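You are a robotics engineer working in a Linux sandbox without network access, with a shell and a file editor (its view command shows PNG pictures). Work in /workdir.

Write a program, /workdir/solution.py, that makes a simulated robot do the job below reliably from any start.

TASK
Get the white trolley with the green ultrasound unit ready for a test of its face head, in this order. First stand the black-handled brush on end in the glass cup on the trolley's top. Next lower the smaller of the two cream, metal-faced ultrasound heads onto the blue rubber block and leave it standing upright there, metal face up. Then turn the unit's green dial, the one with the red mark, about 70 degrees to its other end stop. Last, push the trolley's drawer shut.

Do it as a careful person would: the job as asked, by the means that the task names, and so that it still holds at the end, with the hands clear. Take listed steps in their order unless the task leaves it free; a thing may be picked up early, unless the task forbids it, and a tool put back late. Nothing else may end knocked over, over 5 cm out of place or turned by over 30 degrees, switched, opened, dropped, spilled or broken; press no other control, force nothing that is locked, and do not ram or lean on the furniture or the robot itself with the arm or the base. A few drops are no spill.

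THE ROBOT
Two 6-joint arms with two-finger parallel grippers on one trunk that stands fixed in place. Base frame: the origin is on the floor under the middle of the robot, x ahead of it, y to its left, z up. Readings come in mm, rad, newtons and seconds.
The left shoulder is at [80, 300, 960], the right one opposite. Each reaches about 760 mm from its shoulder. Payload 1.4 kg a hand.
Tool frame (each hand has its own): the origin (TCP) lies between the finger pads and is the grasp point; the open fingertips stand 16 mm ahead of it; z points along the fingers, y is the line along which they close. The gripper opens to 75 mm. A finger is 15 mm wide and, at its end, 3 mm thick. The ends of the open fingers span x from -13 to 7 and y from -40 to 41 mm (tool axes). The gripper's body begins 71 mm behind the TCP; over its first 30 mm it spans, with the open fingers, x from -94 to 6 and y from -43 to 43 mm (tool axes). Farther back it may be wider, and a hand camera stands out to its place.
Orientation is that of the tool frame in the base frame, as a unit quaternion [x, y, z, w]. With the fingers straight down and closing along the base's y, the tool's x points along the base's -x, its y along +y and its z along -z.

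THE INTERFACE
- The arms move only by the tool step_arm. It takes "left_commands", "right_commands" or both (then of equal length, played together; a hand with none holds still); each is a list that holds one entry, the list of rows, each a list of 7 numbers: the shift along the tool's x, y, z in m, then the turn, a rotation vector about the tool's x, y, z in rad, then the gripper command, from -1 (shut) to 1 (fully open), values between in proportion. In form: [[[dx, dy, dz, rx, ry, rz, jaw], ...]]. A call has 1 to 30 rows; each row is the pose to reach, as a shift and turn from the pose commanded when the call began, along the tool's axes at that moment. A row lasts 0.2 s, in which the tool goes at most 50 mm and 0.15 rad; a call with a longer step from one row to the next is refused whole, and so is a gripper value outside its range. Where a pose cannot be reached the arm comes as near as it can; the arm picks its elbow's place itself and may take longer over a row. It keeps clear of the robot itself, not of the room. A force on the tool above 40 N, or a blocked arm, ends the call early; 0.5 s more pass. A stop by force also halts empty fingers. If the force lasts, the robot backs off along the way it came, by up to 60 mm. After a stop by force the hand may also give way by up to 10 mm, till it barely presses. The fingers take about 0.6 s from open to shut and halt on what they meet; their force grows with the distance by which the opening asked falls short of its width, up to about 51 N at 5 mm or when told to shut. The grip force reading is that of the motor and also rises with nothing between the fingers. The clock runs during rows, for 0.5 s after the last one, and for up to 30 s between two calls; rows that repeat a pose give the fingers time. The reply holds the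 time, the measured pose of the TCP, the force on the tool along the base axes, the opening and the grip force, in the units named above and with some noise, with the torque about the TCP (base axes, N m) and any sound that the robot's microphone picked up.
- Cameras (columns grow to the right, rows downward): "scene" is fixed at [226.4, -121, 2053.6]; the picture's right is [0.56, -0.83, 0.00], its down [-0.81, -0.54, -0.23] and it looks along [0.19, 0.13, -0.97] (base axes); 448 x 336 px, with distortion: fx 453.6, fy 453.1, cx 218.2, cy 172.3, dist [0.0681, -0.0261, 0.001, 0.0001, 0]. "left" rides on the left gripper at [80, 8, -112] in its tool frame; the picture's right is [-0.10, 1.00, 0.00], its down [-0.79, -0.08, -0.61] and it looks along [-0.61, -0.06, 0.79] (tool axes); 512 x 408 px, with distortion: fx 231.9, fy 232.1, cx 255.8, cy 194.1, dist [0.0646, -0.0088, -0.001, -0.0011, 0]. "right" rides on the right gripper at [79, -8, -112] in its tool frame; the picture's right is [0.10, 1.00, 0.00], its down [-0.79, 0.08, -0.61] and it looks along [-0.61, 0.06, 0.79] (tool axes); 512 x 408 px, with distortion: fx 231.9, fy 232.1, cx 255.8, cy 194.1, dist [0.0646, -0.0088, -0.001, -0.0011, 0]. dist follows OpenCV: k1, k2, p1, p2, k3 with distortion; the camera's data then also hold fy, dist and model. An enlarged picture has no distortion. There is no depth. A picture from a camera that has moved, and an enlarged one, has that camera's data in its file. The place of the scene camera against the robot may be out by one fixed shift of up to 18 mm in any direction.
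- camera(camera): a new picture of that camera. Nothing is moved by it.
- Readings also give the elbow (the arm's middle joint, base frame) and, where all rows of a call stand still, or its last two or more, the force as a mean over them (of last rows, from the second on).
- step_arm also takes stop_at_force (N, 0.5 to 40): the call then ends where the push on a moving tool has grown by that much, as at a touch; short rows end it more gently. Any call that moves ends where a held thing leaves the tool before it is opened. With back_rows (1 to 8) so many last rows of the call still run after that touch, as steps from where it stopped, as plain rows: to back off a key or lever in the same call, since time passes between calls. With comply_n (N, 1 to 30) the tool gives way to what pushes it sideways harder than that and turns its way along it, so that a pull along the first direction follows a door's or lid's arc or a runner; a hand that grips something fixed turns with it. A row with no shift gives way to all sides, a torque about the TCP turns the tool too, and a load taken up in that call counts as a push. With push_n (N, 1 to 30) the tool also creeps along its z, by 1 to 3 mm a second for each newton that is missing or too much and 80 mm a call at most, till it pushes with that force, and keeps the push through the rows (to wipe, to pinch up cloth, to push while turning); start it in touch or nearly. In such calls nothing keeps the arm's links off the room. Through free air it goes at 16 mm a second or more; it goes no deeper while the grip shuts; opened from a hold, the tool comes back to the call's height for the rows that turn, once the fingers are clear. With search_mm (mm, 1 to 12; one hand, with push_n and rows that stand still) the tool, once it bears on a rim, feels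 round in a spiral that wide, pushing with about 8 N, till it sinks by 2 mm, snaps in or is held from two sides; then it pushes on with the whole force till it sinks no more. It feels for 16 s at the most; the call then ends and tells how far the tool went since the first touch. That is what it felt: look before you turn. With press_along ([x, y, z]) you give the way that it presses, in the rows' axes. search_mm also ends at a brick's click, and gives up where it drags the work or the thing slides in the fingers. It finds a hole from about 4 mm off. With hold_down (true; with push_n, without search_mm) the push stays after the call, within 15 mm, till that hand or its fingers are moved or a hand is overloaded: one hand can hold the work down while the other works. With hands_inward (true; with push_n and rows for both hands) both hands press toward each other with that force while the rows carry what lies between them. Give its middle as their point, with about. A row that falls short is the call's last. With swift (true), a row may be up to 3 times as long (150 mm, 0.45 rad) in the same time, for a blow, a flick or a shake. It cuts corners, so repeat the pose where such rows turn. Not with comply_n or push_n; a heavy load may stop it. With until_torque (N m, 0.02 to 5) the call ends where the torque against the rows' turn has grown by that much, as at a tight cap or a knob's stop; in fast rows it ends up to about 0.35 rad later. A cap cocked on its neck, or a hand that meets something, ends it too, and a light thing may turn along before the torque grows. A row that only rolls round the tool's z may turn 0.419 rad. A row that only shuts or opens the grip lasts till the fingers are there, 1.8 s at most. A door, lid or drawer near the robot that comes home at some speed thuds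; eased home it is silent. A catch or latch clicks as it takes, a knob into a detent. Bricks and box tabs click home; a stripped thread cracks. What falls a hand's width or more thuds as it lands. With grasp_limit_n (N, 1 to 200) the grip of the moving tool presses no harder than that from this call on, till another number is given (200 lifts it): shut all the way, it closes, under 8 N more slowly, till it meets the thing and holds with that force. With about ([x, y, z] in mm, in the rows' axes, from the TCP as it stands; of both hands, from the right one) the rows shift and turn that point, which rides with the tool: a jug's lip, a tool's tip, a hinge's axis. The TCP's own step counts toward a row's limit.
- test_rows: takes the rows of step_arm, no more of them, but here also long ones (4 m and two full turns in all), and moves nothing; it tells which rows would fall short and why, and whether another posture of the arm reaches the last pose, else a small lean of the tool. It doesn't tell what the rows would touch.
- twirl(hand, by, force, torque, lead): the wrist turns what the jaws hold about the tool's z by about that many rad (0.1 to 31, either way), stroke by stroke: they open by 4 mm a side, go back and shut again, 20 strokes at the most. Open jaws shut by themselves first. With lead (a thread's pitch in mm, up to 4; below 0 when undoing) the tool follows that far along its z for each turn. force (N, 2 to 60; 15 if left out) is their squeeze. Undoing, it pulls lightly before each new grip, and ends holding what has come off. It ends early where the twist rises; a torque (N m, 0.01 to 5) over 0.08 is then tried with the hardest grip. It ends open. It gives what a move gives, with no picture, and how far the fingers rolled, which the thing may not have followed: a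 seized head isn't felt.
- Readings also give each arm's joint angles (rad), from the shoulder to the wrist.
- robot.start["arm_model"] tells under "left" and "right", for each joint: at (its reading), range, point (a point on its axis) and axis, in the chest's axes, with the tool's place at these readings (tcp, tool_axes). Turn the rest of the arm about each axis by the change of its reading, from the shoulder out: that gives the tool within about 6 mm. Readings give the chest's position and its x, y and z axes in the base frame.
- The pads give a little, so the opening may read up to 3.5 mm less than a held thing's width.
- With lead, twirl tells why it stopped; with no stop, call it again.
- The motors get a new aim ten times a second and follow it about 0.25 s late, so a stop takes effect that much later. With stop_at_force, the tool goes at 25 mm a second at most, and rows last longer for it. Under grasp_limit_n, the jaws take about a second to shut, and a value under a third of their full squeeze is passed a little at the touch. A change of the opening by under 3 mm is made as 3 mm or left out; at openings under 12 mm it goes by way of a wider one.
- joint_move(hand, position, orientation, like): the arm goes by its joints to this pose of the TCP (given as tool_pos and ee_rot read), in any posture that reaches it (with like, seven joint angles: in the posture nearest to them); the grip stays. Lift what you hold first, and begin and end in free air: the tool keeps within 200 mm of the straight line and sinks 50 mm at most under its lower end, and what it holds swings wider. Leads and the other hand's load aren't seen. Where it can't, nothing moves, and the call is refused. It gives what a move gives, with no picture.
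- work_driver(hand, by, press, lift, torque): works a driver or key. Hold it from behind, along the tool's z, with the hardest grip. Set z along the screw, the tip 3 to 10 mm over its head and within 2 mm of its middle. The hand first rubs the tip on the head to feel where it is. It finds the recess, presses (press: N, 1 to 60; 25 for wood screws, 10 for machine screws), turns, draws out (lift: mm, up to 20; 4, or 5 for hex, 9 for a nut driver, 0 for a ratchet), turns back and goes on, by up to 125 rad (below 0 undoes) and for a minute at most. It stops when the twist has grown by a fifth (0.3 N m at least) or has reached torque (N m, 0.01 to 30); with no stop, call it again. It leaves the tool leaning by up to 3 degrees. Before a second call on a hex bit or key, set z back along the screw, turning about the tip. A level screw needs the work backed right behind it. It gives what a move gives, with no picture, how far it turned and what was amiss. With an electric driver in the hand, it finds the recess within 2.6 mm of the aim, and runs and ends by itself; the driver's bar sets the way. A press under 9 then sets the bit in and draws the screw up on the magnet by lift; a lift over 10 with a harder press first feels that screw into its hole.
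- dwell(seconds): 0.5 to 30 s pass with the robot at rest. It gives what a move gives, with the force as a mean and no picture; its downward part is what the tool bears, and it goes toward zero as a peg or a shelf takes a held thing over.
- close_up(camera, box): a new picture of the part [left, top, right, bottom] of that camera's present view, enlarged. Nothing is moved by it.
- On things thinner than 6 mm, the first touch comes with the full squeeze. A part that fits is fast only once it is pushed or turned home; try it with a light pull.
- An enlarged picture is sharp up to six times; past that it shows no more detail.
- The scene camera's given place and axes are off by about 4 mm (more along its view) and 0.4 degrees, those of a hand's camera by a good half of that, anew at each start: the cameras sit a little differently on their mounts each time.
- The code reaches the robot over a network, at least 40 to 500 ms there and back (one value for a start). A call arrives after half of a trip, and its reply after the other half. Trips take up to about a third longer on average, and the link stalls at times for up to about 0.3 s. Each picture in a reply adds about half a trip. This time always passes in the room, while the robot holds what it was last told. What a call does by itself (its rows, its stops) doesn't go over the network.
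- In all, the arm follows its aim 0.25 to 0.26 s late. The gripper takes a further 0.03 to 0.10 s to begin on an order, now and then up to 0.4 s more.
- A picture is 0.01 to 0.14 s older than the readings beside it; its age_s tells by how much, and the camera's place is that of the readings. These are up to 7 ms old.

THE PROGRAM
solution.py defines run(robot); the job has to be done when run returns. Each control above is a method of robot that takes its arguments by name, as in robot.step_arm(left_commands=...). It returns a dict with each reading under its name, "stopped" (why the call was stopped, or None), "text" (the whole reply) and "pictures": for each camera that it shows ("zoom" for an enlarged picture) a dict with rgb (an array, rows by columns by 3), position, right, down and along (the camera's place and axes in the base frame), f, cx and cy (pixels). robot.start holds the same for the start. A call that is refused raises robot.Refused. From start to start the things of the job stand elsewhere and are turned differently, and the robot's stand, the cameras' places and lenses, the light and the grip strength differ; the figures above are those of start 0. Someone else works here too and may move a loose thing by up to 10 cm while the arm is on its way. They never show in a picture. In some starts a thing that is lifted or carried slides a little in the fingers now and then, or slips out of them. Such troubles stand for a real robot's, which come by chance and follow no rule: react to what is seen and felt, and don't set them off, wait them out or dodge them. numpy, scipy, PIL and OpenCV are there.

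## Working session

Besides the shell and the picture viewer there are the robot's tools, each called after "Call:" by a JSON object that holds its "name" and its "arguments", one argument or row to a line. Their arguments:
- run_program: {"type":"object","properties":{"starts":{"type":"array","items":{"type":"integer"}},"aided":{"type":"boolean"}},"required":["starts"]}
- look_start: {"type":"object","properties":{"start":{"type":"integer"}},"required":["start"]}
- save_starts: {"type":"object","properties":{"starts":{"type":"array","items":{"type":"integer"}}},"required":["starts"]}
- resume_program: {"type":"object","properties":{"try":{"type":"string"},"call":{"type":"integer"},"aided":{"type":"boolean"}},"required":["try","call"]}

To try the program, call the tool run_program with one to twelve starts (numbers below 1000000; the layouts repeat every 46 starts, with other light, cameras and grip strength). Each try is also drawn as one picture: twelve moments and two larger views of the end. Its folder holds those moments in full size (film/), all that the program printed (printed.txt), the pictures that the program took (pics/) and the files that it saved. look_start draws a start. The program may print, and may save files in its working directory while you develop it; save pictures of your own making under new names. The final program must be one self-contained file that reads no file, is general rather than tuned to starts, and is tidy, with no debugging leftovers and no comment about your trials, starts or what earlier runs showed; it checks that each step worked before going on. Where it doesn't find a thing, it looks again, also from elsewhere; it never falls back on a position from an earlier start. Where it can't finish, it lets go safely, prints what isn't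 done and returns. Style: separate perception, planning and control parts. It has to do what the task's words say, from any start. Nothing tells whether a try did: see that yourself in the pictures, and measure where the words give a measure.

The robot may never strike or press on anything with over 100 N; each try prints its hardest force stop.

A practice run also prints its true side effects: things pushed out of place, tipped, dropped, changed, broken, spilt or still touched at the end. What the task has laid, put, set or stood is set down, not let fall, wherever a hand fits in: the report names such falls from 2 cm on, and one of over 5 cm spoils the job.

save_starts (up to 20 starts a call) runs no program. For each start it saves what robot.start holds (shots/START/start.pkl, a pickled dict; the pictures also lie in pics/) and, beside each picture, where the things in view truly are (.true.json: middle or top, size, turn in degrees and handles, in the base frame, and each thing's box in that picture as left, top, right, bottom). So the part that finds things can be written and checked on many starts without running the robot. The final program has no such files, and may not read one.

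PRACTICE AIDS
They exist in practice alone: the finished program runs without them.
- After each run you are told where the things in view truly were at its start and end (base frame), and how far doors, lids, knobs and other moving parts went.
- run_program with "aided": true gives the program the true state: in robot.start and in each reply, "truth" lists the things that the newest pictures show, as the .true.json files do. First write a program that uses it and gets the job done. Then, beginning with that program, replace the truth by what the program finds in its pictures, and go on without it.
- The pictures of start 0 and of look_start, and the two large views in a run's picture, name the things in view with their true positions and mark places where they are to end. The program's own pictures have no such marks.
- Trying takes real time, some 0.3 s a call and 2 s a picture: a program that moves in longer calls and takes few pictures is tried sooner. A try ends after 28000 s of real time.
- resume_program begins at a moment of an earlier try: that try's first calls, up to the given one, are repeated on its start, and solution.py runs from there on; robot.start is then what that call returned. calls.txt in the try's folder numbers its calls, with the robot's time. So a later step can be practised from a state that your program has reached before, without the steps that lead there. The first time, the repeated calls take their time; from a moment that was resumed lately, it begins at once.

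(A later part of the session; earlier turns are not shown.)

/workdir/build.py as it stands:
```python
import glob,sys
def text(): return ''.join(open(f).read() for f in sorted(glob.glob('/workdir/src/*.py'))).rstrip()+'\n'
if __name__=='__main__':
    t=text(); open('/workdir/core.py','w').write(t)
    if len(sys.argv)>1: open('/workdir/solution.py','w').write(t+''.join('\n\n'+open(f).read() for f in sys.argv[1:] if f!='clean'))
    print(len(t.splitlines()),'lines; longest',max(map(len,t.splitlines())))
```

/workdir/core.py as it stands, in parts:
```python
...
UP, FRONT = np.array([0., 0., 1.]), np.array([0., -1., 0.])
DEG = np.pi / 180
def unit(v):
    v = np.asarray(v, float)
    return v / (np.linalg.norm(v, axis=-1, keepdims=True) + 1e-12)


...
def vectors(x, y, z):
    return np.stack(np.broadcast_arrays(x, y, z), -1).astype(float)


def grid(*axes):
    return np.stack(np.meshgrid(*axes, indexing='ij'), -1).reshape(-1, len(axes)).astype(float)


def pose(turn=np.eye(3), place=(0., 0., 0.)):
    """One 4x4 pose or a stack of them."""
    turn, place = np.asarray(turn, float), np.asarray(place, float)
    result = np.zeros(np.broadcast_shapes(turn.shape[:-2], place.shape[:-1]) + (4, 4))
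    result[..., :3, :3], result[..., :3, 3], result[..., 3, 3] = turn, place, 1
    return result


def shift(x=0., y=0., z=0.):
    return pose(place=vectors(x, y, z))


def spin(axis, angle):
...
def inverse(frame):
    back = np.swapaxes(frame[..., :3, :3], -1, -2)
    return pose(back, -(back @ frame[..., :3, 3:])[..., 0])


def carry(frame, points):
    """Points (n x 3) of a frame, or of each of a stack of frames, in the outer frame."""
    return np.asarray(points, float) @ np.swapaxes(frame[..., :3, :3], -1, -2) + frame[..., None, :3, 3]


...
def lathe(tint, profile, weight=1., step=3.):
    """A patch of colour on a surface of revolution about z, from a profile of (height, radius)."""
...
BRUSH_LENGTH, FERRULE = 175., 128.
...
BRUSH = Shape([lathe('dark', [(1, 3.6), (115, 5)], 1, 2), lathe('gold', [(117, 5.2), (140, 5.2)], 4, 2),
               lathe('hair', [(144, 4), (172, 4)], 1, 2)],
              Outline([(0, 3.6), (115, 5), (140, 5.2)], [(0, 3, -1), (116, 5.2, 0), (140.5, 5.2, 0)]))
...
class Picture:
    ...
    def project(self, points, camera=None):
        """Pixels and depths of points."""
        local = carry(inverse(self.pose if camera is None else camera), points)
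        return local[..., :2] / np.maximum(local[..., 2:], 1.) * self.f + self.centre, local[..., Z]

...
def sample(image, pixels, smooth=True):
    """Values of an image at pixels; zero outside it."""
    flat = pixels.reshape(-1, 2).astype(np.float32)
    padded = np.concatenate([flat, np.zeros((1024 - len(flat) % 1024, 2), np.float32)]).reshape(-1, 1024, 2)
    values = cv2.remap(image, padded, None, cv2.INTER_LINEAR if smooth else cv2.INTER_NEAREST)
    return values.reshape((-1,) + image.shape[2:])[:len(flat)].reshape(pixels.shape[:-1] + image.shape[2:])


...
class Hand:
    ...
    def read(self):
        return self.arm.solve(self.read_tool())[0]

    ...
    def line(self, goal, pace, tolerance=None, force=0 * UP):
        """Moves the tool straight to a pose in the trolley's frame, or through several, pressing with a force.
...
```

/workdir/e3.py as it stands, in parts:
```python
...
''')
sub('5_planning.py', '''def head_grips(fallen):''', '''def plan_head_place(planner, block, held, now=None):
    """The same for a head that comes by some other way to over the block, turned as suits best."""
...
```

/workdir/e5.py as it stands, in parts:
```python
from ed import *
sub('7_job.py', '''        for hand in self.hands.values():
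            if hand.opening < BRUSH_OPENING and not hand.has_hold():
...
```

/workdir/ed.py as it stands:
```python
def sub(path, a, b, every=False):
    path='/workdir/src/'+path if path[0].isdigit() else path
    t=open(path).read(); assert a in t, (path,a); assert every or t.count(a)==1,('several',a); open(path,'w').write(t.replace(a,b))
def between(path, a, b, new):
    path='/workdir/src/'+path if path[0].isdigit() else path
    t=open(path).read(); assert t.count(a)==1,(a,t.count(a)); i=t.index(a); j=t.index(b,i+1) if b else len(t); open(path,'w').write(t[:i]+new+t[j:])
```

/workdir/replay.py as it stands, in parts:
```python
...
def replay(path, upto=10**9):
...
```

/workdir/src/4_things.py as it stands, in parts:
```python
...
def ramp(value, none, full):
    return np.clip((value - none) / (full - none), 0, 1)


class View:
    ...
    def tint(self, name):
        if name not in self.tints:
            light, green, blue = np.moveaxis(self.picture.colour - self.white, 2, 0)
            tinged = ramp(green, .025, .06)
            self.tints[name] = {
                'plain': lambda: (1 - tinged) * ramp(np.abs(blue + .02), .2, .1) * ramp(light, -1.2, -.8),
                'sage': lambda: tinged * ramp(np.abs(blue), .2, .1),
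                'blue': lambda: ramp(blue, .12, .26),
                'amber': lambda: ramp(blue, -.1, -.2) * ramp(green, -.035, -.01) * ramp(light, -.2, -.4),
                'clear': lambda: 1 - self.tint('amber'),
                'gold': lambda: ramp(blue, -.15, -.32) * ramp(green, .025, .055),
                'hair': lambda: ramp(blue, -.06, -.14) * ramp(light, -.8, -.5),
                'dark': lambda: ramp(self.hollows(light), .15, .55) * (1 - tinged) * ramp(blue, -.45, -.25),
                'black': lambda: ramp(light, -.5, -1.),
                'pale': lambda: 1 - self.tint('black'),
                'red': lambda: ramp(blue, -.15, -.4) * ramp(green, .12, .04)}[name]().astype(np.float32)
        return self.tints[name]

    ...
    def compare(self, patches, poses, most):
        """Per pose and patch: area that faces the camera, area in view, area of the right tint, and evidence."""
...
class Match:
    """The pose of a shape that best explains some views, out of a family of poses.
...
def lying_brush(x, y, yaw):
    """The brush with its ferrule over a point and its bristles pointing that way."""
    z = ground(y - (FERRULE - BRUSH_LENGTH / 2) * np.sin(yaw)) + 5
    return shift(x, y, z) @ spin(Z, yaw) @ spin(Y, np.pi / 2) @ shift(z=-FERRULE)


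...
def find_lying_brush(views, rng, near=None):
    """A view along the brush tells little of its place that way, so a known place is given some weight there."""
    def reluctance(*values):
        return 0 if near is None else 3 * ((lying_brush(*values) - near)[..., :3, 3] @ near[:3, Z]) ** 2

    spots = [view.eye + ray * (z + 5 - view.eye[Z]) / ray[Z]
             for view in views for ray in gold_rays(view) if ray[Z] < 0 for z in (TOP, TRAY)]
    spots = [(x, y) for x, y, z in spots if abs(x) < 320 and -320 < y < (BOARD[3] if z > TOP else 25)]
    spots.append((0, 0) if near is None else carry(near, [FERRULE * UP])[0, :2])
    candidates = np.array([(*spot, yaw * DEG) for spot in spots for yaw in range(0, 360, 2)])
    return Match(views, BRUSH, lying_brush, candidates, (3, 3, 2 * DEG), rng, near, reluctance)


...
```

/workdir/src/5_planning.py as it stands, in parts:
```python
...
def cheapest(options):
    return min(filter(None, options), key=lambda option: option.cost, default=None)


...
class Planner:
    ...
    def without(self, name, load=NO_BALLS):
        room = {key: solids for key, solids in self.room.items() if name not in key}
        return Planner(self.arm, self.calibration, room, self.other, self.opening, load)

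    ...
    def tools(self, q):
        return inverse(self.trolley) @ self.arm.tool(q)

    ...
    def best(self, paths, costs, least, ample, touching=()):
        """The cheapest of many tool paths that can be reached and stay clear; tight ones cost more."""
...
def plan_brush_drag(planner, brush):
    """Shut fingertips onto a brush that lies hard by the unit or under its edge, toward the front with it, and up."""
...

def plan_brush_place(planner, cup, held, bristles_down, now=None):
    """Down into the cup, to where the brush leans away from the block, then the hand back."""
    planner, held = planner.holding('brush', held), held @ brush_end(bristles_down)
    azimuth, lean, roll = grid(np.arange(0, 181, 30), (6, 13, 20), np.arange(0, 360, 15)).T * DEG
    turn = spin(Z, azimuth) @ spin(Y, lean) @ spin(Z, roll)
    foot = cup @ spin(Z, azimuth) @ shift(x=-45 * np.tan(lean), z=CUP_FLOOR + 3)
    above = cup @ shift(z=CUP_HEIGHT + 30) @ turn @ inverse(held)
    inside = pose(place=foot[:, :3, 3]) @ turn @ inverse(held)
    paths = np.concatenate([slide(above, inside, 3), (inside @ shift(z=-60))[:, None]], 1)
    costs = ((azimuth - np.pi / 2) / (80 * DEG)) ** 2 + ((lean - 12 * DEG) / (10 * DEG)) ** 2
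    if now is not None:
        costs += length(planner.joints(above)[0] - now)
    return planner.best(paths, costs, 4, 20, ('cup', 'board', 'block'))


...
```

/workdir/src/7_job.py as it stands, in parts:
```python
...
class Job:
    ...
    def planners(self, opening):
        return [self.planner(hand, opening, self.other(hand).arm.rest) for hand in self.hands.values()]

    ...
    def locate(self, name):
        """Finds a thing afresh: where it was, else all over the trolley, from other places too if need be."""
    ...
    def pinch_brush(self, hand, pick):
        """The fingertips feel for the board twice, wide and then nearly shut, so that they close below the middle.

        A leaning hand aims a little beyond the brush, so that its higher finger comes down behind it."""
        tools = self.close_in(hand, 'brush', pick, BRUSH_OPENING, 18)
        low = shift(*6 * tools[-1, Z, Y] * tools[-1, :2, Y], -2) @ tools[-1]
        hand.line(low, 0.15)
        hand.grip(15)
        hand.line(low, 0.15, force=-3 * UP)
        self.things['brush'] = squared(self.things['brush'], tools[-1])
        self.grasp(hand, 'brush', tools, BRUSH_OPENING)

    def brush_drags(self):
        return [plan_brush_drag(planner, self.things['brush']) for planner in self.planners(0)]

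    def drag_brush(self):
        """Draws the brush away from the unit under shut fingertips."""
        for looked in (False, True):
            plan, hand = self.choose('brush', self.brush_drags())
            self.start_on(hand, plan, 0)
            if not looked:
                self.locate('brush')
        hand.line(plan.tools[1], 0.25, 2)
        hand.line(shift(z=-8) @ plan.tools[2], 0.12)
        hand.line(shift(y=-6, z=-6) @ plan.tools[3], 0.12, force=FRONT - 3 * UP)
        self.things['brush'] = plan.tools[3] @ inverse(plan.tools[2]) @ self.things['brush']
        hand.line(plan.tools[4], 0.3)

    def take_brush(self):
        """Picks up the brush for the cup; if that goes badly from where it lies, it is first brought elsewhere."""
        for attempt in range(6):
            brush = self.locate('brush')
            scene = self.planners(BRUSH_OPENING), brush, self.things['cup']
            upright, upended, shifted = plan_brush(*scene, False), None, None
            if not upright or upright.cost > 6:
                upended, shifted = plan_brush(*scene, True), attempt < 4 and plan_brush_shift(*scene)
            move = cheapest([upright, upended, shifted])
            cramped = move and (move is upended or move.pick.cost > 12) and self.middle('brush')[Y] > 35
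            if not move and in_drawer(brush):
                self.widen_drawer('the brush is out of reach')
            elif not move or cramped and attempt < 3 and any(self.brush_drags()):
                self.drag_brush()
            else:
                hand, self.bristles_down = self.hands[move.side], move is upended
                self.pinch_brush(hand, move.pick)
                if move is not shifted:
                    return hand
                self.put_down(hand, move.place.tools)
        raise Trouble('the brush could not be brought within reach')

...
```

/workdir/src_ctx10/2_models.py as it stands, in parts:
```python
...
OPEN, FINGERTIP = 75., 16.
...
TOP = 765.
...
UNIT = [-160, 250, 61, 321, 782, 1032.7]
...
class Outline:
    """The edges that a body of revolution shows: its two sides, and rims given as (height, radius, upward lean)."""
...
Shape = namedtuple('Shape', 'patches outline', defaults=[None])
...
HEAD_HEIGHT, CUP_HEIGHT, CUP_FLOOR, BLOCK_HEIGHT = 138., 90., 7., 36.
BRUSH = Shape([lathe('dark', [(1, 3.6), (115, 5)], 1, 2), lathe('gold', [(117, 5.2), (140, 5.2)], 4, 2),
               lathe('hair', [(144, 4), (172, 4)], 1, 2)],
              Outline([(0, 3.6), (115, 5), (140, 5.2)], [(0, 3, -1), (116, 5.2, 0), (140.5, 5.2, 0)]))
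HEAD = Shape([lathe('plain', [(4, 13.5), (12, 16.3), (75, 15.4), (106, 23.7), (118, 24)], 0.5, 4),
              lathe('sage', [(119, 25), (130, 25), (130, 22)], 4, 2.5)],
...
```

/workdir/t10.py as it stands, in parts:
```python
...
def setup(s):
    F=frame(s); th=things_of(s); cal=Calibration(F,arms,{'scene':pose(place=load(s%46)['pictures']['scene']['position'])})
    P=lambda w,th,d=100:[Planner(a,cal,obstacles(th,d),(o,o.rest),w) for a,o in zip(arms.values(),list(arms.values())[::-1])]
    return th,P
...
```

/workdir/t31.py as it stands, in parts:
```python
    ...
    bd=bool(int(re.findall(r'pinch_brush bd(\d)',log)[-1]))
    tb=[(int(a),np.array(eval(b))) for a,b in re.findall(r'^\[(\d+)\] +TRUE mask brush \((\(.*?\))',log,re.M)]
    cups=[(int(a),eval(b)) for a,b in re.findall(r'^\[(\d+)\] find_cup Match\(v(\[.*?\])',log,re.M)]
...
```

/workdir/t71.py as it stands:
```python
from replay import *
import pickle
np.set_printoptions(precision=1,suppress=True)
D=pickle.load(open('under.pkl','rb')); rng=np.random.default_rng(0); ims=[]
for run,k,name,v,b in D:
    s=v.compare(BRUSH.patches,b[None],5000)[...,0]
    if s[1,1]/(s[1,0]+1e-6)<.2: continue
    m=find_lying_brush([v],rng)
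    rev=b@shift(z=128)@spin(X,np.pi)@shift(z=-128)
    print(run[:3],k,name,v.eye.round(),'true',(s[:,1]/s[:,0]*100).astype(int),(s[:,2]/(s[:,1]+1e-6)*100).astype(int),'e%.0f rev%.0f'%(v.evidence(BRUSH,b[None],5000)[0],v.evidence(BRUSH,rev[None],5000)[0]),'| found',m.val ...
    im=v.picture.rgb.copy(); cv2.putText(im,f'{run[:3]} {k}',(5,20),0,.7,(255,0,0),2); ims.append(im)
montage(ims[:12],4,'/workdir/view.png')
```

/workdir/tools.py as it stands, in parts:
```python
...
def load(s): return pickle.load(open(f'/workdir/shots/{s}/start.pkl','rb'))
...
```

View /workdir/view.png

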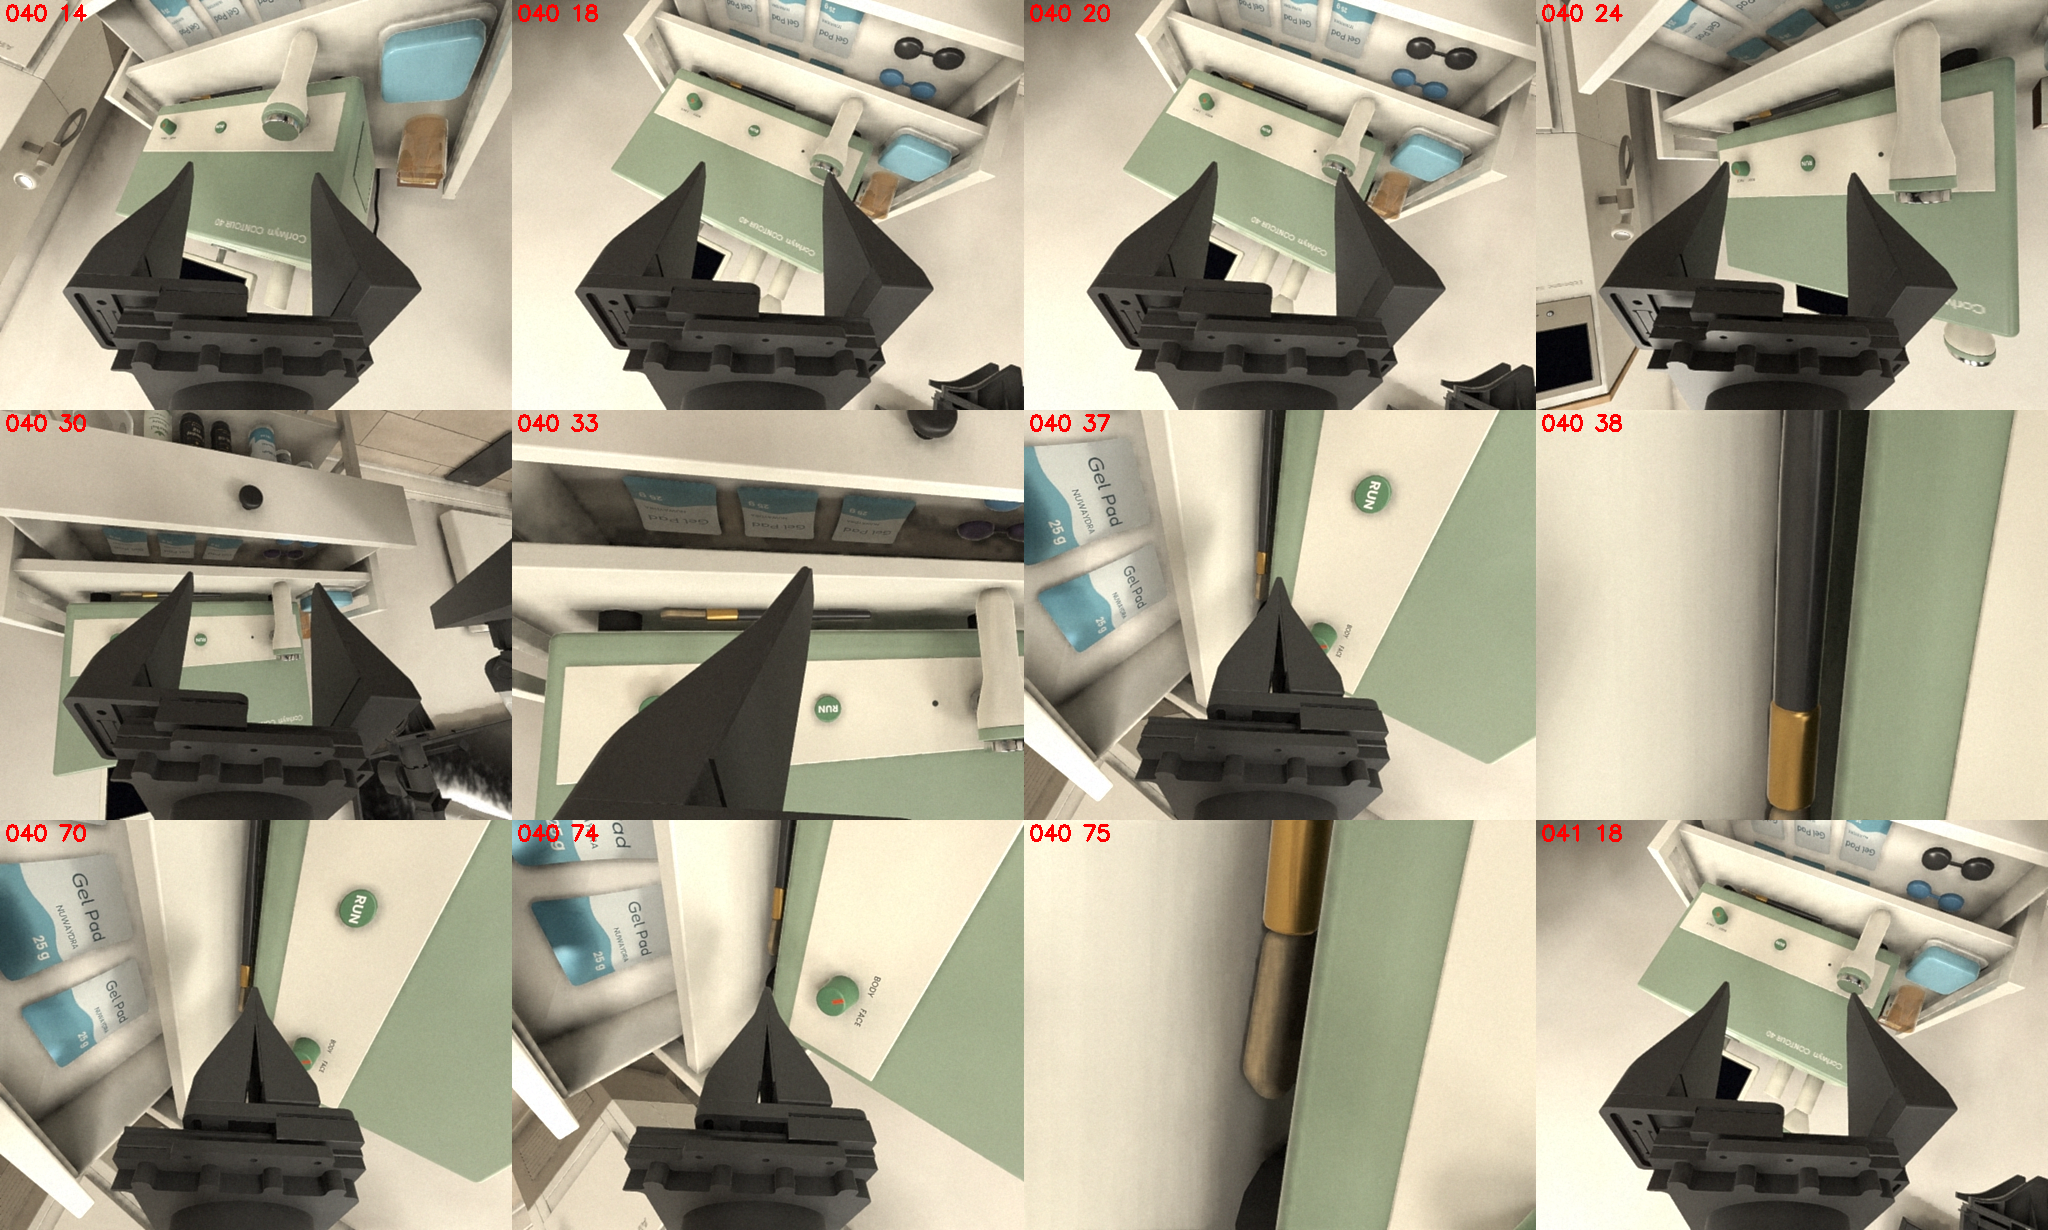

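```bash
cd /workdir && cat > t72.py <<'EOF'
from replay import *
import pickle
np.set_printoptions(precision=2,suppress=True)
D=pickle.load(open('under.pkl','rb'))
def col(v,b,z0,z1):
    _,p,n,a=lathe('x',[(z0,3),(z1,3)],1,1); eye=carry(inverse(b),[v.eye]); f=(n*unit(eye-p)).sum(1)>.8
    px,d=v.picture.project(carry(b,p[f])); ok=sample(v.depth,px,False)>d-6
    if ok.sum()<5: return None
    c=sample(v.picture.colour,px[ok])-v.white
    return np.percentile(c,[15,50,85],0).T.ravel()
for run,k,name,v,b in D:
    h,g=col(v,b,145,170),col(v,b,85,110)
    if h is not None: print(run[:3],k,'hair',h,'handle',g)
EOF
python t72.py; ls *.pkl; head -30 t61.py; ls t*.py | tr '\n' ' '; grep -l "find_lying_brush" t*.py
```

```text
040 18 hair [-1.23 -1.12 -1.03  0.01  0.02  0.03 -0.25 -0.23 -0.21] handle [-1.52 -1.49 -1.43 -0.02 -0.01  0.02 -0.02  0.01  0.03]
040 20 hair [-1.22 -1.11 -1.01  0.02  0.02  0.04 -0.25 -0.23 -0.21] handle [-1.51 -1.48 -1.42 -0.02 -0.01  0.   -0.01  0.01  0.03]
040 30 hair [-0.73 -0.61 -0.56  0.01  0.02  0.03 -0.19 -0.18 -0.17] handle None
040 33 hair [-0.68 -0.61 -0.54  0.02  0.03  0.03 -0.25 -0.23 -0.2 ] handle None
040 37 hair [-0.98 -0.84 -0.74  0.01  0.02  0.03 -0.22 -0.21 -0.21] handle [-1.25 -1.22 -1.15 -0.03 -0.01 -0.    0.03  0.05  0.06]
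041 18 hair [-1.2  -1.12 -1.05  0.01  0.02  0.03 -0.27 -0.25 -0.22] handle [-1.52 -1.47 -1.44 -0.03 -0.02 -0.   -0.02  0.    0.03]
041 20 hair [-1.22 -1.14 -1.06  0.01  0.02  0.04 -0.27 -0.25 -0.22] handle [-1.54 -1.51 -1.46 -0.02 -0.01 -0.   -0.04 -0.    0.04]
041 30 hair [-0.75 -0.69 -0.63  0.01  0.02  0.03 -0.2  -0.18 -0.17] handle None
041 34 hair [-0.89 -0.7  -0.55  0.01  0.02  0.02 -0.22 -0.21 -0.19] handle [-1.25 -1.19 -0.92 -0.03 -0.01 -0.    0.02  0.04  0.06]
041 35 hair [-0.82 -0.56 -0.48  0.01  0.03  0.04 -0.27 -0.25 -0.18] handle None
cams.pkl
fits2.pkl
prep.pkl
stitched.pkl
under.pkl
x0.pkl
x1.pkl
x10.pkl
x11.pkl
x12.pkl
x13.pkl
x2.pkl
x3.pkl
x4.pkl
x5.pkl
x6.pkl
x7.pkl
x8.pkl
x9.pkl
from t10 import *
import time
for s in (19,24,16):
  th,P=setup(s)
  for mx,my,yaw in [(47,11,0),(147,10,0),(124,39,0),(130,45,0),(100,52,0),(47,50,0),(47,62,0),(90,66,0)]:
    th['brush']=b=lying_brush(mx+(FERRULE-87)*np.cos(yaw),my,yaw); row=''; t0=time.time()
    up=plan_brush(P(28,th),b,th['cup'],True)
    if up: T=up.pick.tools[-1]; row+=' c%.1f(%.1f clr%.0f x%.0f lean%.0f)'%(up.cost,up.pick.cost,up.pick.clearance,T[0,3]-b[0,3],np.arcsin(T[2,1])/DEG)
    d=plan_brush_drag(P(0,th)[0],b)
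    print(s,(mx,my),'drag',d and (round(d.cost,1),d.tools[2][:3,2].round(2),d.tools[2][2,0].round(2),(d.tools[2][0,3]-b[0,3]).round()),row,'%.0fs'%(time.time()-t0))
t1.py t10.py t11.py t12.py t13.py t14.py t15.py t16.py t16b.py t17.py t18.py t19.py t2.py t20.py t21.py t22.py t23.py t24.py t25.py t26.py t27.py t28.py t29.py t3.py t30.py t31.py t32.py t33.py t34.py t35.py t36.py t37.py t38.py t39.py t4.py t40.py t41.py t42.py t43.py t44.py t45.py t46.py t47.py t5.py t50.py t51.py t52.py t53.py t54.py t55.py t6.py t60.py t61.py t62.py t7.py t70.py t71.py t72.py t8.py t9.py tools.py t23.py
t4.py
t42.py
t52.py
t71.py
```

```bash
cd /workdir && cat t52.py | head -50; sed -n '/^def find_standing_brush/,/^def /p' src/4_things.py; ls -d runs/*/rec.pkl | wc -l; nproc; df -h /workdir | tail -1; free -g | head -2
```

```text
import sys, re
from replay import *
np.set_printoptions(precision=1,suppress=True,linewidth=220)
for run in sys.argv[1:]:
    L=open('runs/%s/log.txt'%run).read().splitlines()
    ev={}; grasp={}; last=None; truth={}; cur={}; old={}
    for l in L:
        k=int(re.match(r'\[(\d+)\]',l)[1]) if l.startswith('[') and re.match(r'\[(\d+)\]',l) else None
        if k is None: continue
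        m=re.search(r'TRUE (face ultrasound head|mask brush) \(\((.*?)\), (-?\d+), (\d+)',l)
        if m: cur[m[1].split()[-1]]=(np.array(m[2].split(','),float),int(m[4]))
        m=re.search(r'(find_head|find_fallen_head|find_lying_brush) Match\(v\[(.*?)\]',l)
        if m:
            v=np.array(m[2].split(','),float)
            if m[1]=='find_head': last=('head',standing(*v))
            elif m[1]=='find_lying_brush': last=('brush',lying_brush(*v))
            else: last=('head',shift(v[0],v[1],ground(v[1])+21.5)@spin(Z,v[2])@spin(Y,85.6*DEG)@shift(z=-80))
        m=re.search(r'grip \(0, 35\) (\w+)',l)
        if m: grasp[k]=(m[1],)+last
        if 'find_held' in l: ev[k]=dict(cur); old[k]=l.split('Match')[1]
    if not ev: continue
    rec=pickle.load(open('runs/%s/rec.pkl'%run,'rb')); hold=None; buf=[]; done=set()
    kinds=[r[0] for r in rec]; rd={k:{x:y for x,y in rec[k][2].items() if x!='pictures'} for k in grasp}; del rec
    for k,name,v,eyes in replay('runs/'+run,max(ev)):
        if kinds[k-1]!='close_up': buf={}
        if not isinstance(buf,dict): buf={}
        buf[name]=v
        if k in ev:
            g=max(x for x in grasp if x<k); side,what,P=grasp[g]; h=eyes.hands[side]
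            hh=Hand(None,side,rd[g]); hh.calibration=eyes.calibration
            held=inverse(hh.tool())@P
            shape,mid=(HEAD,69) if what=='head' else (BRUSH,87.5)
            sets=[list(buf)] if what=='brush' or len(buf)==1 else [[n for n in buf if n!=side],list(buf)]
            for names in sets:
                m=find_held([buf[n] for n in names],shape,h.tool(),held,eyes.rng); c,tilt=ev[k][what]
                t=np.arccos(abs(m.pose[2,2]))/DEG
                print(run[-3:],k,what,''.join('o' if n==side else n[0] for n in names),'v',m.values*[1,1,1,1/DEG],'s',(m.shown*100).astype(int),'f',(m.fit*100).astype(int),'e%d'%m.score,'err',carry(m.pose,[(0,0,mid)])[0]-c,'tilt %.0f/%d'%(t,tilt if what=='head' else 90-tilt),flush=True)
def find_standing_brush(views, cup, bristles_down, rng):
    """The brush from a point of the cup's floor up through a point of its mouth."""
    def inside(x, y, z, radius):
        pull = radius / np.maximum(np.hypot(x, y), radius)
        return vectors(x * pull, y * pull, z)

    def place(x, y, mouth_x, mouth_y):
        foot, mouth = inside(x, y, CUP_FLOOR + 2, 27), inside(mouth_x, mouth_y, CUP_HEIGHT, 31)
        return cup @ facing(foot, mouth - foot, (1, 0, 0)) @ brush_end(bristles_down)

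    x, y, around = grid(*[np.arange(-24, 25, 8)] * 2, np.arange(0, 360, 10) * DEG).T
    candidates = np.c_[x, y, 26 * np.cos(around), 26 * np.sin(around)][np.hypot(x, y) < 28]
    return Match(views, BRUSH, place, candidates, (5, 5, 3, 3), rng)


def brush_end(bristles_down):
90
2
/dev/vda        252G  7.0G   75G   9% /
               total        used        free      shared  buff/cache   available
Mem:               3           0           3           0           0           3
```

```bash
cd /workdir && python - <<'EOF'
from ed import *
sub('4_things.py', "'hair': lambda: ramp(blue, -.06, -.14) * ramp(light, -.8, -.5),", "'hair': lambda: ramp(blue, -.06, -.14) * ramp(light, -.8, -.5),\n                'brown': lambda: ramp(blue, -.08, -.18),\n                'slate': lambda: self.tint('dark') * (1 - self.tint('brown')),")
EOF
python build.py; cat > t73.py <<'EOF'
import sys,re
from replay import *
np.set_printoptions(precision=2,suppress=True,linewidth=200)
NEW=[(t,)+p[1:] for t,p in zip(('slate','gold','brown'),BRUSH.patches)]
for run in sys.argv[1:]:
    L=open('runs/%s/log.txt'%run).read().splitlines()
    tr=[l for l in L if 'TRUE mask brush' in l]
    if len(tr)<2: continue
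    x,y,z,yaw=map(int,re.findall(r'-?\d+',tr[0].split('brush')[1])[:4]); upto=int(re.match(r'\[(\d+)',tr[1])[1])-1
    b=lying_brush(x,y,yaw*DEG)@shift(z=FERRULE-87.5); R=[]
    for k,name,v,eyes in replay('runs/'+run,min(upto,45)):
        s=v.compare(BRUSH.patches,b[None],5000)[...,0]
        if s[1,1]/(s[1,0]+1e-6)<.4 or s[0,1]/(s[0,0]+1e-6)<.3: continue
        m=find_lying_brush([v],eyes.rng,b)
        o,n=(v.compare(p,m.pose[None],5000)[...,0] for p in (BRUSH.patches,NEW))
        R.append('%s %d/%d %s'%(name[0],100*o[0,2]/(o[0,1]+1e-6),100*n[0,2]/(n[0,1]+1e-6),'%d/%d'%(100*o[2,2]/o[2,1],100*n[2,2]/n[2,1]) if o[2,1]>30 else '-'))
    print(run,' | '.join(R),flush=True)
EOF
R=($(ls -d runs/0{2[0-9],3[0-2]}_*/rec.pkl 2>/dev/null | cut -d/ -f2 | awk 'NR%3==0')); echo ${#R[@]}
(OMP_NUM_THREADS=1 timeout 560 python t73.py ${R[@]:0:12} > /tmp/a.txt 2>&1 &  OMP_NUM_THREADS=1 timeout 560 python t73.py ${R[@]:12:12} > /tmp/b.txt 2>&1; wait); cat /tmp/a.txt /tmp/b.txt | cut -c1-200
```

```text
2177 lines; longest 120
20
021_start107 s 96/95 98/81 | l 98/97 99/98 | l 97/96 99/97 | r 98/97 92/77 | r 97/96 96/82 | r 98/96 97/81 | s 99/98 99/93 | r 95/94 99/91 | s 99/99 99/94 | l 99/98 97/88 | l 98/97 94/67
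022_start101 s 95/94 98/94 | l 97/96 98/95 | l 91/88 84/64 | l 95/94 99/97 | r 96/96 99/97 | r 97/96 98/94 | r 96/95 62/64 | r 41/41 74/58 | r 63/63 64/67 | s 97/96 100/99
025_start155 s 94/92 99/98 | l 95/93 99/99 | l 85/83 43/30 | l 98/96 99/99 | r 98/98 100/99 | r 97/97 95/85 | s 97/96 100/99 | r 50/49 58/60 | s 97/95 100/100 | r 65/64 61/71 | s 97/96 100/99 | r 96/9
025_start163 s 92/91 98/95 | l 96/95 99/96 | l 1/1 73/62 | l 98/97 99/99 | r 97/96 99/99 | r 96/95 99/96 | r 98/97 99/98 | r 71/70 - | r 77/77 - | s 98/97 99/99 | r 99/99 - | r 98/98 8/99
025_start167 s 96/94 99/98 | l 94/91 99/99 | l 78/69 98/90 | l 97/94 99/99 | r 97/97 94/76 | r 98/97 100/99 | r 98/97 99/99 | r 97/96 97/88 | s 91/90 100/100 | r 98/96 98/93 | s 97/96 100/100 | r 98/9
025_start171 s 92/90 99/95 | l 95/92 99/99 | l 89/85 99/91 | l 98/97 99/99 | r 95/94 99/99 | r 95/92 99/98 | r 95/94 92/81 | r 95/93 94/87 | r 46/46 68/46 | r 68/68 65/63 | s 95/94 99/99 | l 95/94 100
026_start173 s 95/92 99/96 | l 98/96 99/97 | l 63/59 91/72 | l 97/96 99/98 | r 98/95 99/99 | r 97/94 99/98 | r 98/97 99/95 | r 43/34 68/79 | r 63/43 83/93 | s 98/88 100/100 | r 99/97 100/99 | r 98/98 
026_start177 s 90/88 99/97 | l 88/85 99/98 | l 18/18 11/0 | l 84/81 95/79 | r 95/93 97/92 | r 96/94 99/99 | r 95/93 99/99 | r 53/52 67/57 | r 73/72 60/65 | s 95/94 100/99 | r 87/85 100/99 | r 97/97 99
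026_start181 s 95/92 99/98 | l 96/93 99/99 | l 90/87 0/0 | l 93/91 97/97 | r 97/96 99/97 | r 96/94 99/98 | r 96/95 99/99 | r 62/61 78/74 | r 72/72 68/72 | s 96/95 99/99 | r 95/94 99/96 | r 98/97 19/99
027_start172 s 95/94 99/98 | l 98/96 99/99 | l 85/83 43/23 | l 96/95 99/99 | r 98/96 99/97 | r 96/95 99/99 | r 98/97 100/99 | r 98/95 92/87 | s 98/97 100/99 | r 98/96 89/81 | s 99/98 100/99 | r 98/98 
027_start202 s 95/92 99/99 | l 96/94 99/99 | l 66/66 0/0 | l 94/93 99/99 | r 95/94 98/94 | r 93/91 97/91 | r 93/93 99/94 | r 94/93 99/93 | s 91/89 99/98 | s 96/96 99/100 | r 49/48 64/53 | s 97/97 99/9
027_start205 s 94/92 99/97 | l 93/90 99/99 | l 80/74 0/0 | l 93/90 99/99 | r 98/97 99/99 | r 96/94 99/99 | r 96/94 99/99 | s 98/97 99/99 | r 40/39 - | s 97/95 99/99 | r 53/53 38/57 | s 97/96 100/99 | 
027_start208 s 91/91 68/47 | l 98/97 99/98 | l 49/46 92/84 | l 97/96 99/99 | r 98/97 89/77 | r 98/96 96/77 | r 99/98 70/68 | s 90/88 97/91 | r 98/97 70/66 | s 90/88 96/96 | l 98/97 95/80 | l 98/96 92/
028_start203 s 94/93 99/97 | l 62/59 96/90 | l 97/95 97/88 | l 97/96 99/93 | r 92/89 91/65 | r 96/95 96/78 | r 93/89 64/38 | r 97/96 87/58 | s 99/98 99/99 | r 98/97 87/56 | s 99/98 99/99 | l 98/96 89/
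028_start213 l 94/91 99/99 | l 88/86 98/89 | l 95/92 99/99 | r 99/98 99/95 | r 97/95 100/99 | r 98/96 100/99 | s 98/97 99/97 | r 99/98 100/100 | s 98/97 99/99 | r 99/98 100/99 | r 99/99 99/99
029_start203 s 94/93 99/96 | l 67/65 96/91 | l 97/95 96/87 | l 97/96 99/92 | r 93/89 91/66 | r 96/94 95/78 | r 93/89 64/38 | r 97/96 88/58 | s 99/98 99/99 | r 98/97 85/54 | s 99/98 99/99
029_start254 s 95/92 99/98 | l 98/97 99/98 | l 43/41 96/88 | l 98/96 99/99 | r 92/91 77/62 | r 97/95 91/65 | r 98/97 68/56 | s 99/98 99/99 | r 97/97 78/66 | s 99/98 99/99
030_start246 s 95/93 99/97 | l 98/97 99/98 | l 96/93 92/81 | l 97/96 99/98 | r 98/97 98/91 | r 98/98 85/75 | r 98/97 65/50 | r 97/96 65/50 | s 99/98 99/99 | r 98/96 73/55 | s 97/96 99/99 | r 96/96 83/
031_start292 s 96/95 99/95 | l 98/97 99/98 | l 95/92 93/79 | l 97/96 99/98 | r 97/96 98/89 | r 98/97 85/71 | r 98/97 65/46 | r 98/97 65/47 | s 99/98 99/98 | r 98/98 72/58 | s 99/99 99/99 | l 98/97 73/
032_start254 s 95/92 99/98 | l 98/97 99/98 | l 44/42 94/87 | l 98/96 99/99 | r 91/90 79/65 | r 97/95 91/65 | r 98/97 71/60 | s 99/98 99/99 | r 97/97 77/65 | s 99/98 99/99 | l 98/97 77/49
```

```bash
cd /workdir && python - <<'EOF'
from ed import *
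sub('4_things.py', """ramp(light, -.8, -.5),
                'brown': lambda: ramp(blue, -.08, -.18),
                'slate': lambda: self.tint('dark') * (1 - self.tint('brown')),""", "ramp(light, -1.7, -1.3),")
sub('4_things.py', """                'black': lambda""", """                'slate': lambda: self.tint('dark') * ramp(blue, -.2, -.1),
                'black': lambda""")
sub('4_things.py', "Match(views, BRUSH, lying_brush,", "Match(views, BARE_BRUSH, lying_brush,")
sub('2_models.py', """BRUSH = Shape([lathe('dark', [(1, 3.6), (115, 5)], 1, 2), lathe('gold', [(117, 5.2), (140, 5.2)], 4, 2),
               lathe('hair', [(144, 4), (172, 4)], 1, 2)],
              Outline([(0, 3.6), (115, 5), (140, 5.2)], [(0, 3, -1), (116, 5.2, 0), (140.5, 5.2, 0)]))
""", """BRUSH, BARE_BRUSH = (  # Through the cup's glass the handle may look brown; bare, it is a neutral grey.
    Shape([lathe(handle, [(1, 3.6), (115, 5)], 1, 2), lathe('gold', [(117, 5.2), (140, 5.2)], 4, 2),
           lathe('hair', [(144, 4), (172, 4)], 1, 2)],
          Outline([(0, 3.6), (115, 5), (140, 5.2)], [(0, 3, -1), (116, 5.2, 0), (140.5, 5.2, 0)]))
    for handle in ('dark', 'slate'))
""")
sub('5_planning.py', """def plan_brush_place(planner""", '''def plan_brush_fish(planner, brush):
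    """The same for a brush deeper under the unit: flat fingertips go into the gap, onto one of its thin ends."""
    along, lean, swing, roll = grid((6, 164), np.arange(58, 71, 4) * DEG, np.arange(-40, 41, 10) * DEG, (0, np.pi)).T
    x, y, _ = carry(brush, vectors(0, 0, along)).T
    deepest = UNIT[2] + 7 + 4 * np.tan(lean) * np.cos(swing)
    overlap = deepest - y + np.where(along > FERRULE, 8, 2)
    stops = [(3, 59), (UNIT[2] - 3, 14), (np.minimum(y + 4, deepest), 13), (np.minimum(y, deepest) + 5, 13), (46, 8),
             (35, 50)]
    hand = spin(Z, swing) @ spin(X, np.pi + lean) @ spin(Z, roll) @ shift(x=1, z=-FINGERTIP)
    paths = np.stack([shift(x, depth, TOP + height) @ hand for depth, height in stops], 1)
    costs = 5 + 8 * ramp(overlap, 12, 0) + (swing / (30 * DEG)) ** 2 + 1e3 * (overlap < -2)
    plan = planner.without('brush').best(paths, costs, 1, 10, ('board', 'unit', 'drawer'))
    return plan if plan and plan.cost < 1e3 else None


def plan_brush_place(planner''')
sub('7_job.py', """        return [plan_brush_drag(planner, self.things['brush']) for planner in self.planners(0)]
""", """        return [plan(planner, self.things['brush'])
                for planner in self.planners(0) for plan in (plan_brush_drag, plan_brush_fish)]
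""")
sub('7_job.py', """        hand.line(plan.tools[1], 0.25, 2)
        hand.line(shift(z=-8) @ plan.tools[2], 0.12)
        hand.line(shift(y=-6, z=-6) @ plan.tools[3], 0.12, force=FRONT - 3 * UP)
        self.things['brush'] = plan.tools[3] @ inverse(plan.tools[2]) @ self.things['brush']
        hand.line(plan.tools[4], 0.3)
""", """        _, ready, *inward, on, off, away = plan.tools
        hand.line(ready, 0.25, 1.5)
        for tool in inward:
            hand.line(tool, 0.08)
        hand.line(shift(z=-8) @ on, 0.1, force=-3 * len(inward) * UP)
        hand.line(shift(y=-6, z=-6) @ off, 0.1, force=FRONT - 3 * UP)
        self.things['brush'] = off @ inverse(on) @ self.things['brush']
        hand.line(away, 0.3)
""")
EOF
sed -n '/def choose/,/def twist/p' src/7_job.py; cat t10.py
```

```text
    def choose(self, what, plans):
        """The cheapest of the two arms' plans, and that arm."""
        options = [(plan, hand) for plan, hand in zip(plans, self.hands.values()) if plan]
        if not options:
            raise Trouble(f'the {what} is out of reach')
        return min(options, key=lambda option: option[0].cost)

    def twist_dial(self, hand, plan):
from t6 import *
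import core
def setup(s):
    F=frame(s); th=things_of(s); cal=Calibration(F,arms,{'scene':pose(place=load(s%46)['pictures']['scene']['position'])})
    P=lambda w,th,d=100:[Planner(a,cal,obstacles(th,d),(o,o.rest),w) for a,o in zip(arms.values(),list(arms.values())[::-1])]
    return th,P
if __name__=='__main__':
  for s in map(int,sys.argv[1:]):
    th,P=setup(s)
    for p in P(28,th):
      for bd in (0,1):
        for flip in (0,np.pi):
          for grip in (95,108,125):
            row=''
            for tilt in range(-30,61,10):
                lean=np.arange(-50,51,5)*DEG
                axis = th['brush'] @ brush_end(bd) @ shift(z=grip)
                axis = facing(axis[:3, 3], axis[:3, Z], -UP) @ spin(Z, lean)
                hand = spin(Y, np.pi / 2 + tilt*DEG) @ spin(Z, flip) @ shift(x=1, z=-FINGERTIP)
                lowest = carry(axis @ hand, grid((-8, 6), (-8, 8), [FINGERTIP]))[..., Z].min(1)
                grasps = axis @ shift(x=(lowest - axis[:, Z, 3] + 5) / np.cos(lean)) @ hand
                q,sp=p.joints(grasps); ok=sp>0
                if ok.any(): ok&=p.clearance(q,('board','brush','drawer'))>4
                if ok.any():
                    k=np.where(ok)[0][np.abs(lean[ok]).argmin()]
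                    pl=plan_brush_place(p,th['cup'],inverse(grasps[k])@th['brush'],bd)
                    row+=' %d:L%d%s'%(tilt,round(lean[k]/DEG),'/P%.0f'%pl.clearance if pl else '')
            if row: print(s,p.arm.side,'bd',bd,'flip',int(flip>0),'grip',grip,row)
```

```bash
cd /workdir && python - <<'EOF'
from ed import *
sub('7_job.py', """        return [plan(planner, self.things['brush'])
                for planner in self.planners(0) for plan in (plan_brush_drag, plan_brush_fish)]
""", """        return [cheapest([plan(planner, self.things['brush']) for plan in (plan_brush_drag, plan_brush_fish)])
                for planner in self.planners(0)]
""")
sub('7_job.py', "force=-3 * len(inward) * UP", "force=-3 * UP")
sub('7_job.py', """        for attempt in range(6):
            brush = self.locate('brush')""", """        for attempt in range(9):
            brush = self.locate('brush')""")
sub('7_job.py', "attempt < 4 and plan_brush_shift", "attempt < 6 and plan_brush_shift")
sub('7_job.py', "cramped and attempt < 3 and", "cramped and attempt < 4 and")
sub('5_planning.py', "1e3 * (overlap < -2)", "1e3 * ((overlap < -2) | (y < UNIT[2]))")
EOF
./mk.sh; cat > t74.py <<'EOF'
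from t10 import *
import time
for s in (9,37,2,19,24):
  th,P=setup(s); print(s,'head',th['head'][:2,3].round())
  for mx,my,yaw in [(89,76,1),(89,76,181),(0,78,0),(20,70,180),(110,68,0),(60,83,0)]:
    th['brush']=b=lying_brush(mx,my,yaw*DEG)@shift(z=40.5); row=''
    for p in P(0,th):
      for f in (plan_brush_drag,plan_brush_fish):
        d=f(p,b)
        if d: T=d.tools[-3]; row+=' %s%s c%.1f x%.0f e%.0f clr%.0f;'%(p.arm.side[0],f.__name__[10:],d.cost,T[0,3],-np.arcsin(T[2,2])/DEG,d.clearance)
    print('  ',(mx,my,yaw),row)
EOF
python t74.py; sed -i 's/v.evidence(BRUSH,/v.evidence(BARE_BRUSH,/g; s/^for run,k,name,v,b in D:/for run,k,name,v,b in D:\n    v.tints={}/' t71.py; python t71.py | cut -d']' -f4-
```

```text
2197 lines; longest 120
9 head [-97.  12.]
   (89, 76, 1)  r_fish c7.0 x164 e20 clr6;
   (89, 76, 181)  r_fish c5.2 x12 e20 clr8;
   (0, 78, 0)  r_fish c7.6 x76 e20 clr6;
   (20, 70, 180)  r_drag c6.9 x22 e20 clr13; r_fish c5.7 x100 e20 clr9;
   (110, 68, 0)  r_drag c4.0 x108 e20 clr13; r_fish c5.0 x28 e20 clr9;
   (60, 83, 0)  r_fish c11.0 x136 e20 clr6;
37 head [-190.   10.]
   (89, 76, 1)  l_fish c13.4 x-1 e20 clr2; r_fish c7.0 x164 e20 clr6;
   (89, 76, 181)  l_fish c7.8 x4 e20 clr5; r_fish c5.2 x12 e20 clr8;
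   (0, 78, 0)  r_fish c7.6 x76 e20 clr6;
   (20, 70, 180)  l_drag c8.6 x-14 e20 clr10; r_drag c6.9 x22 e20 clr13; r_fish c5.0 x-58 e28 clr17;
   (110, 68, 0)  l_drag c8.1 x24 e20 clr7; l_fish c6.9 x20 e20 clr6; r_drag c4.0 x108 e20 clr13; r_fish c5.0 x28 e20 clr9;
   (60, 83, 0)  r_fish c11.0 x136 e20 clr6;
2 head [-190.   11.]
   (89, 76, 1)  r_fish c7.0 x164 e20 clr6;
   (89, 76, 181)  r_fish c5.2 x12 e20 clr8;
   (0, 78, 0)  r_fish c7.6 x76 e20 clr6;
   (20, 70, 180)  l_drag c12.2 x12 e20 clr4; r_drag c6.9 x22 e20 clr13; r_fish c5.0 x-58 e28 clr17;
   (110, 68, 0)  l_fish c10.8 x18 e20 clr4; r_drag c4.0 x106 e20 clr13; r_fish c5.0 x28 e20 clr9;
   (60, 83, 0)  r_fish c11.0 x136 e20 clr6;
19 head [-108.   14.]
   (89, 76, 1) 
   (89, 76, 181) 
   (0, 78, 0) 
   (20, 70, 180) 
   (110, 68, 0) 
   (60, 83, 0) 
24 head [-190.   11.]
   (89, 76, 1) 
   (89, 76, 181) 
   (0, 78, 0) 
   (20, 70, 180)  l_drag c11.2 x12 e20 clr4;
   (110, 68, 0)  l_drag c10.6 x22 e20 clr4; l_fish c9.3 x18 e20 clr4;
   (60, 83, 0) 
 e179 rev-47 | found [-267.5  351.4    1.5] [99 99 99 49] [45 17 99 62] 544 False
 e1478 rev288 | found [127.2  76.    0.1] [95 61 34 34] [48 71 99 72] 484 False
 e1473 rev295 | found [126.8  77.    0.2] [94 52 25 35] [48 77 98 72] 526 False
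 e2164 rev656 | found [126.1  77.9   0.1] [99 99 99 24] [86 88 93 69] 1195 True
 e1222 rev545 | found [129.7  80.8   0.2] [33 62 99 16] [52 97 91 70] 588 False
 e2664 rev2340 | found [128.4  73.5   3.2] [99 78  0 63] [49 81  0 63] 1171 False
 e3597 rev1124 | found [128.6  77.4   0. ] [83 75 52 35] [99 93 99 81] 2691 True
 e1920 rev922 | found [129.6  78.4   0. ] [44 71  2 23] [98 99 99 74] 1569 True
 e3176 rev793 | found [128.6  80.7   6.3] [76 63  1 36] [99 92 99 81] 2519 True
 e1463 rev739 | found [128.4  80.1   0. ] [16 37 25 19] [99 80 99 81] 1202 False
 e442 rev726 | found [129.7  81.2   3. ] [31 24  0 21] [51 94  0 60] 682 False
 e1457 rev302 | found [127.7  76.3   0.1] [93 55 30 33] [54 79 99 73] 571 False
 e1430 rev257 | found [127.4  75.4   0. ] [81 61 60 24] [88 66 98 81] 613 True
 e2211 rev681 | found [126.5  77.5   0.1] [99 99 99 25] [85 87 94 68] 1194 True
 e1131 rev400 | found [  65.8 -147.5   -0. ] [99 99 99 78] [52  1  8 70] 1336 False
 e2439 rev2108 | found [129.2  77.6  -0. ] [30 83 95 21] [97 95 98 81] 1903 True
 e947 rev974 | found [129.5  78.2   3. ] [64 48  0 32] [28 95  0 60] 964 False
```

Call:
{"name": "resume_program", "arguments": {
  "try": "035_start2033",
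  "call": 56,
  "aided": true
}}

```text
start 2033: the program ran to its end; ended at 786 s after 296 calls; force stops 0; side effects: none; picture: runs/042_start2033/film.png
truly, at the start (base frame, mm): mask brush middle [546.0, -87.0, 770.0], turned -45.0 degrees; stick cup middle [489.0, 255.0, 810.0], turned -130.0 degrees; face ultrasound head middle [445.0, 16.0, 834.0], turned -34.0 degrees; test block middle [394.0, 148.0, 783.0], turned -138.0 degrees; ultrasound unit head dial middle [660.0, -146.0, 853.0], turned to 0.0 degrees (shut 0.0, open 70.0); white trolley drawer middle [505.0, -61.0, 671.0], slid to 100.0 (shut 0.0, open 270.0); lip wands box middle [548.0, 315.0, 796.0], turned -45.0 degrees; eye shield middle [426.0, 103.0, 654.0], turned -49.0 degrees; ultrasound unit start button middle [578.0, -51.0, 857.0], slid to -0.0 (shut 0.0, open 2.0); ultrasound unit cord middle [687.0, 326.0, 763.0]; body ultrasound head middle [598.0, 194.0, 1106.0], turned -135.0 degrees; gel pad sachet middle [556.0, -120.0, 651.0], turned -42.0 degrees; eye shield middle [379.0, 53.0, 654.0], turned -41.0 degrees; gel pad sachet middle [624.0, -188.0, 651.0], turned -42.0 degrees; gel pad sachet middle [489.0, -53.0, 651.0], turned -46.0 degrees; ultrasound unit middle [672.0, 42.0, 979.0], turned -45.0 degrees
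truly, at the end (base frame, mm): mask brush middle [621.0, -70.0, 772.0], turned -42.0 degrees; stick cup middle [489.0, 255.0, 810.0], turned -130.0 degrees; face ultrasound head middle [445.0, 16.0, 834.0], turned -34.0 degrees; test block middle [394.0, 148.0, 783.0], turned -138.0 degrees; ultrasound unit head dial middle [660.0, -146.0, 853.0], turned to 0.0 degrees (shut 0.0, open 70.0); white trolley drawer middle [505.0, -61.0, 671.0], slid to 100.0 (shut 0.0, open 270.0); lip wands box middle [548.0, 315.0, 796.0], turned -45.0 degrees; body ultrasound head middle [598.0, 194.0, 1106.0], turned -135.0 degrees
truly, parts that move: ultrasound unit head dial turns from 0 (shut) to 70 (open) degrees: 0 at the start, 0 to 0 on the way, 0 at the end; white trolley drawer slides from 0 (shut) to 270 (open) mm: 100 at the start, 100 to 100 on the way, 100 at the end; ultrasound unit start button slides from 0 (shut) to 2 (open) mm: -0 at the start, -0 to -0 on the way, -0 at the end; ultrasound unit power button slides from 0 (shut) to 2 (open) mm: -0 at the start, -0 to -0 on the way, -0 at the end
Stopped: the brush could not be brought within reach. Not done: stand the brush in the cup; set the face head on the block; turn the dial; shut the drawer; see that it all still holds
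calls 293 pics 153 1085s
```

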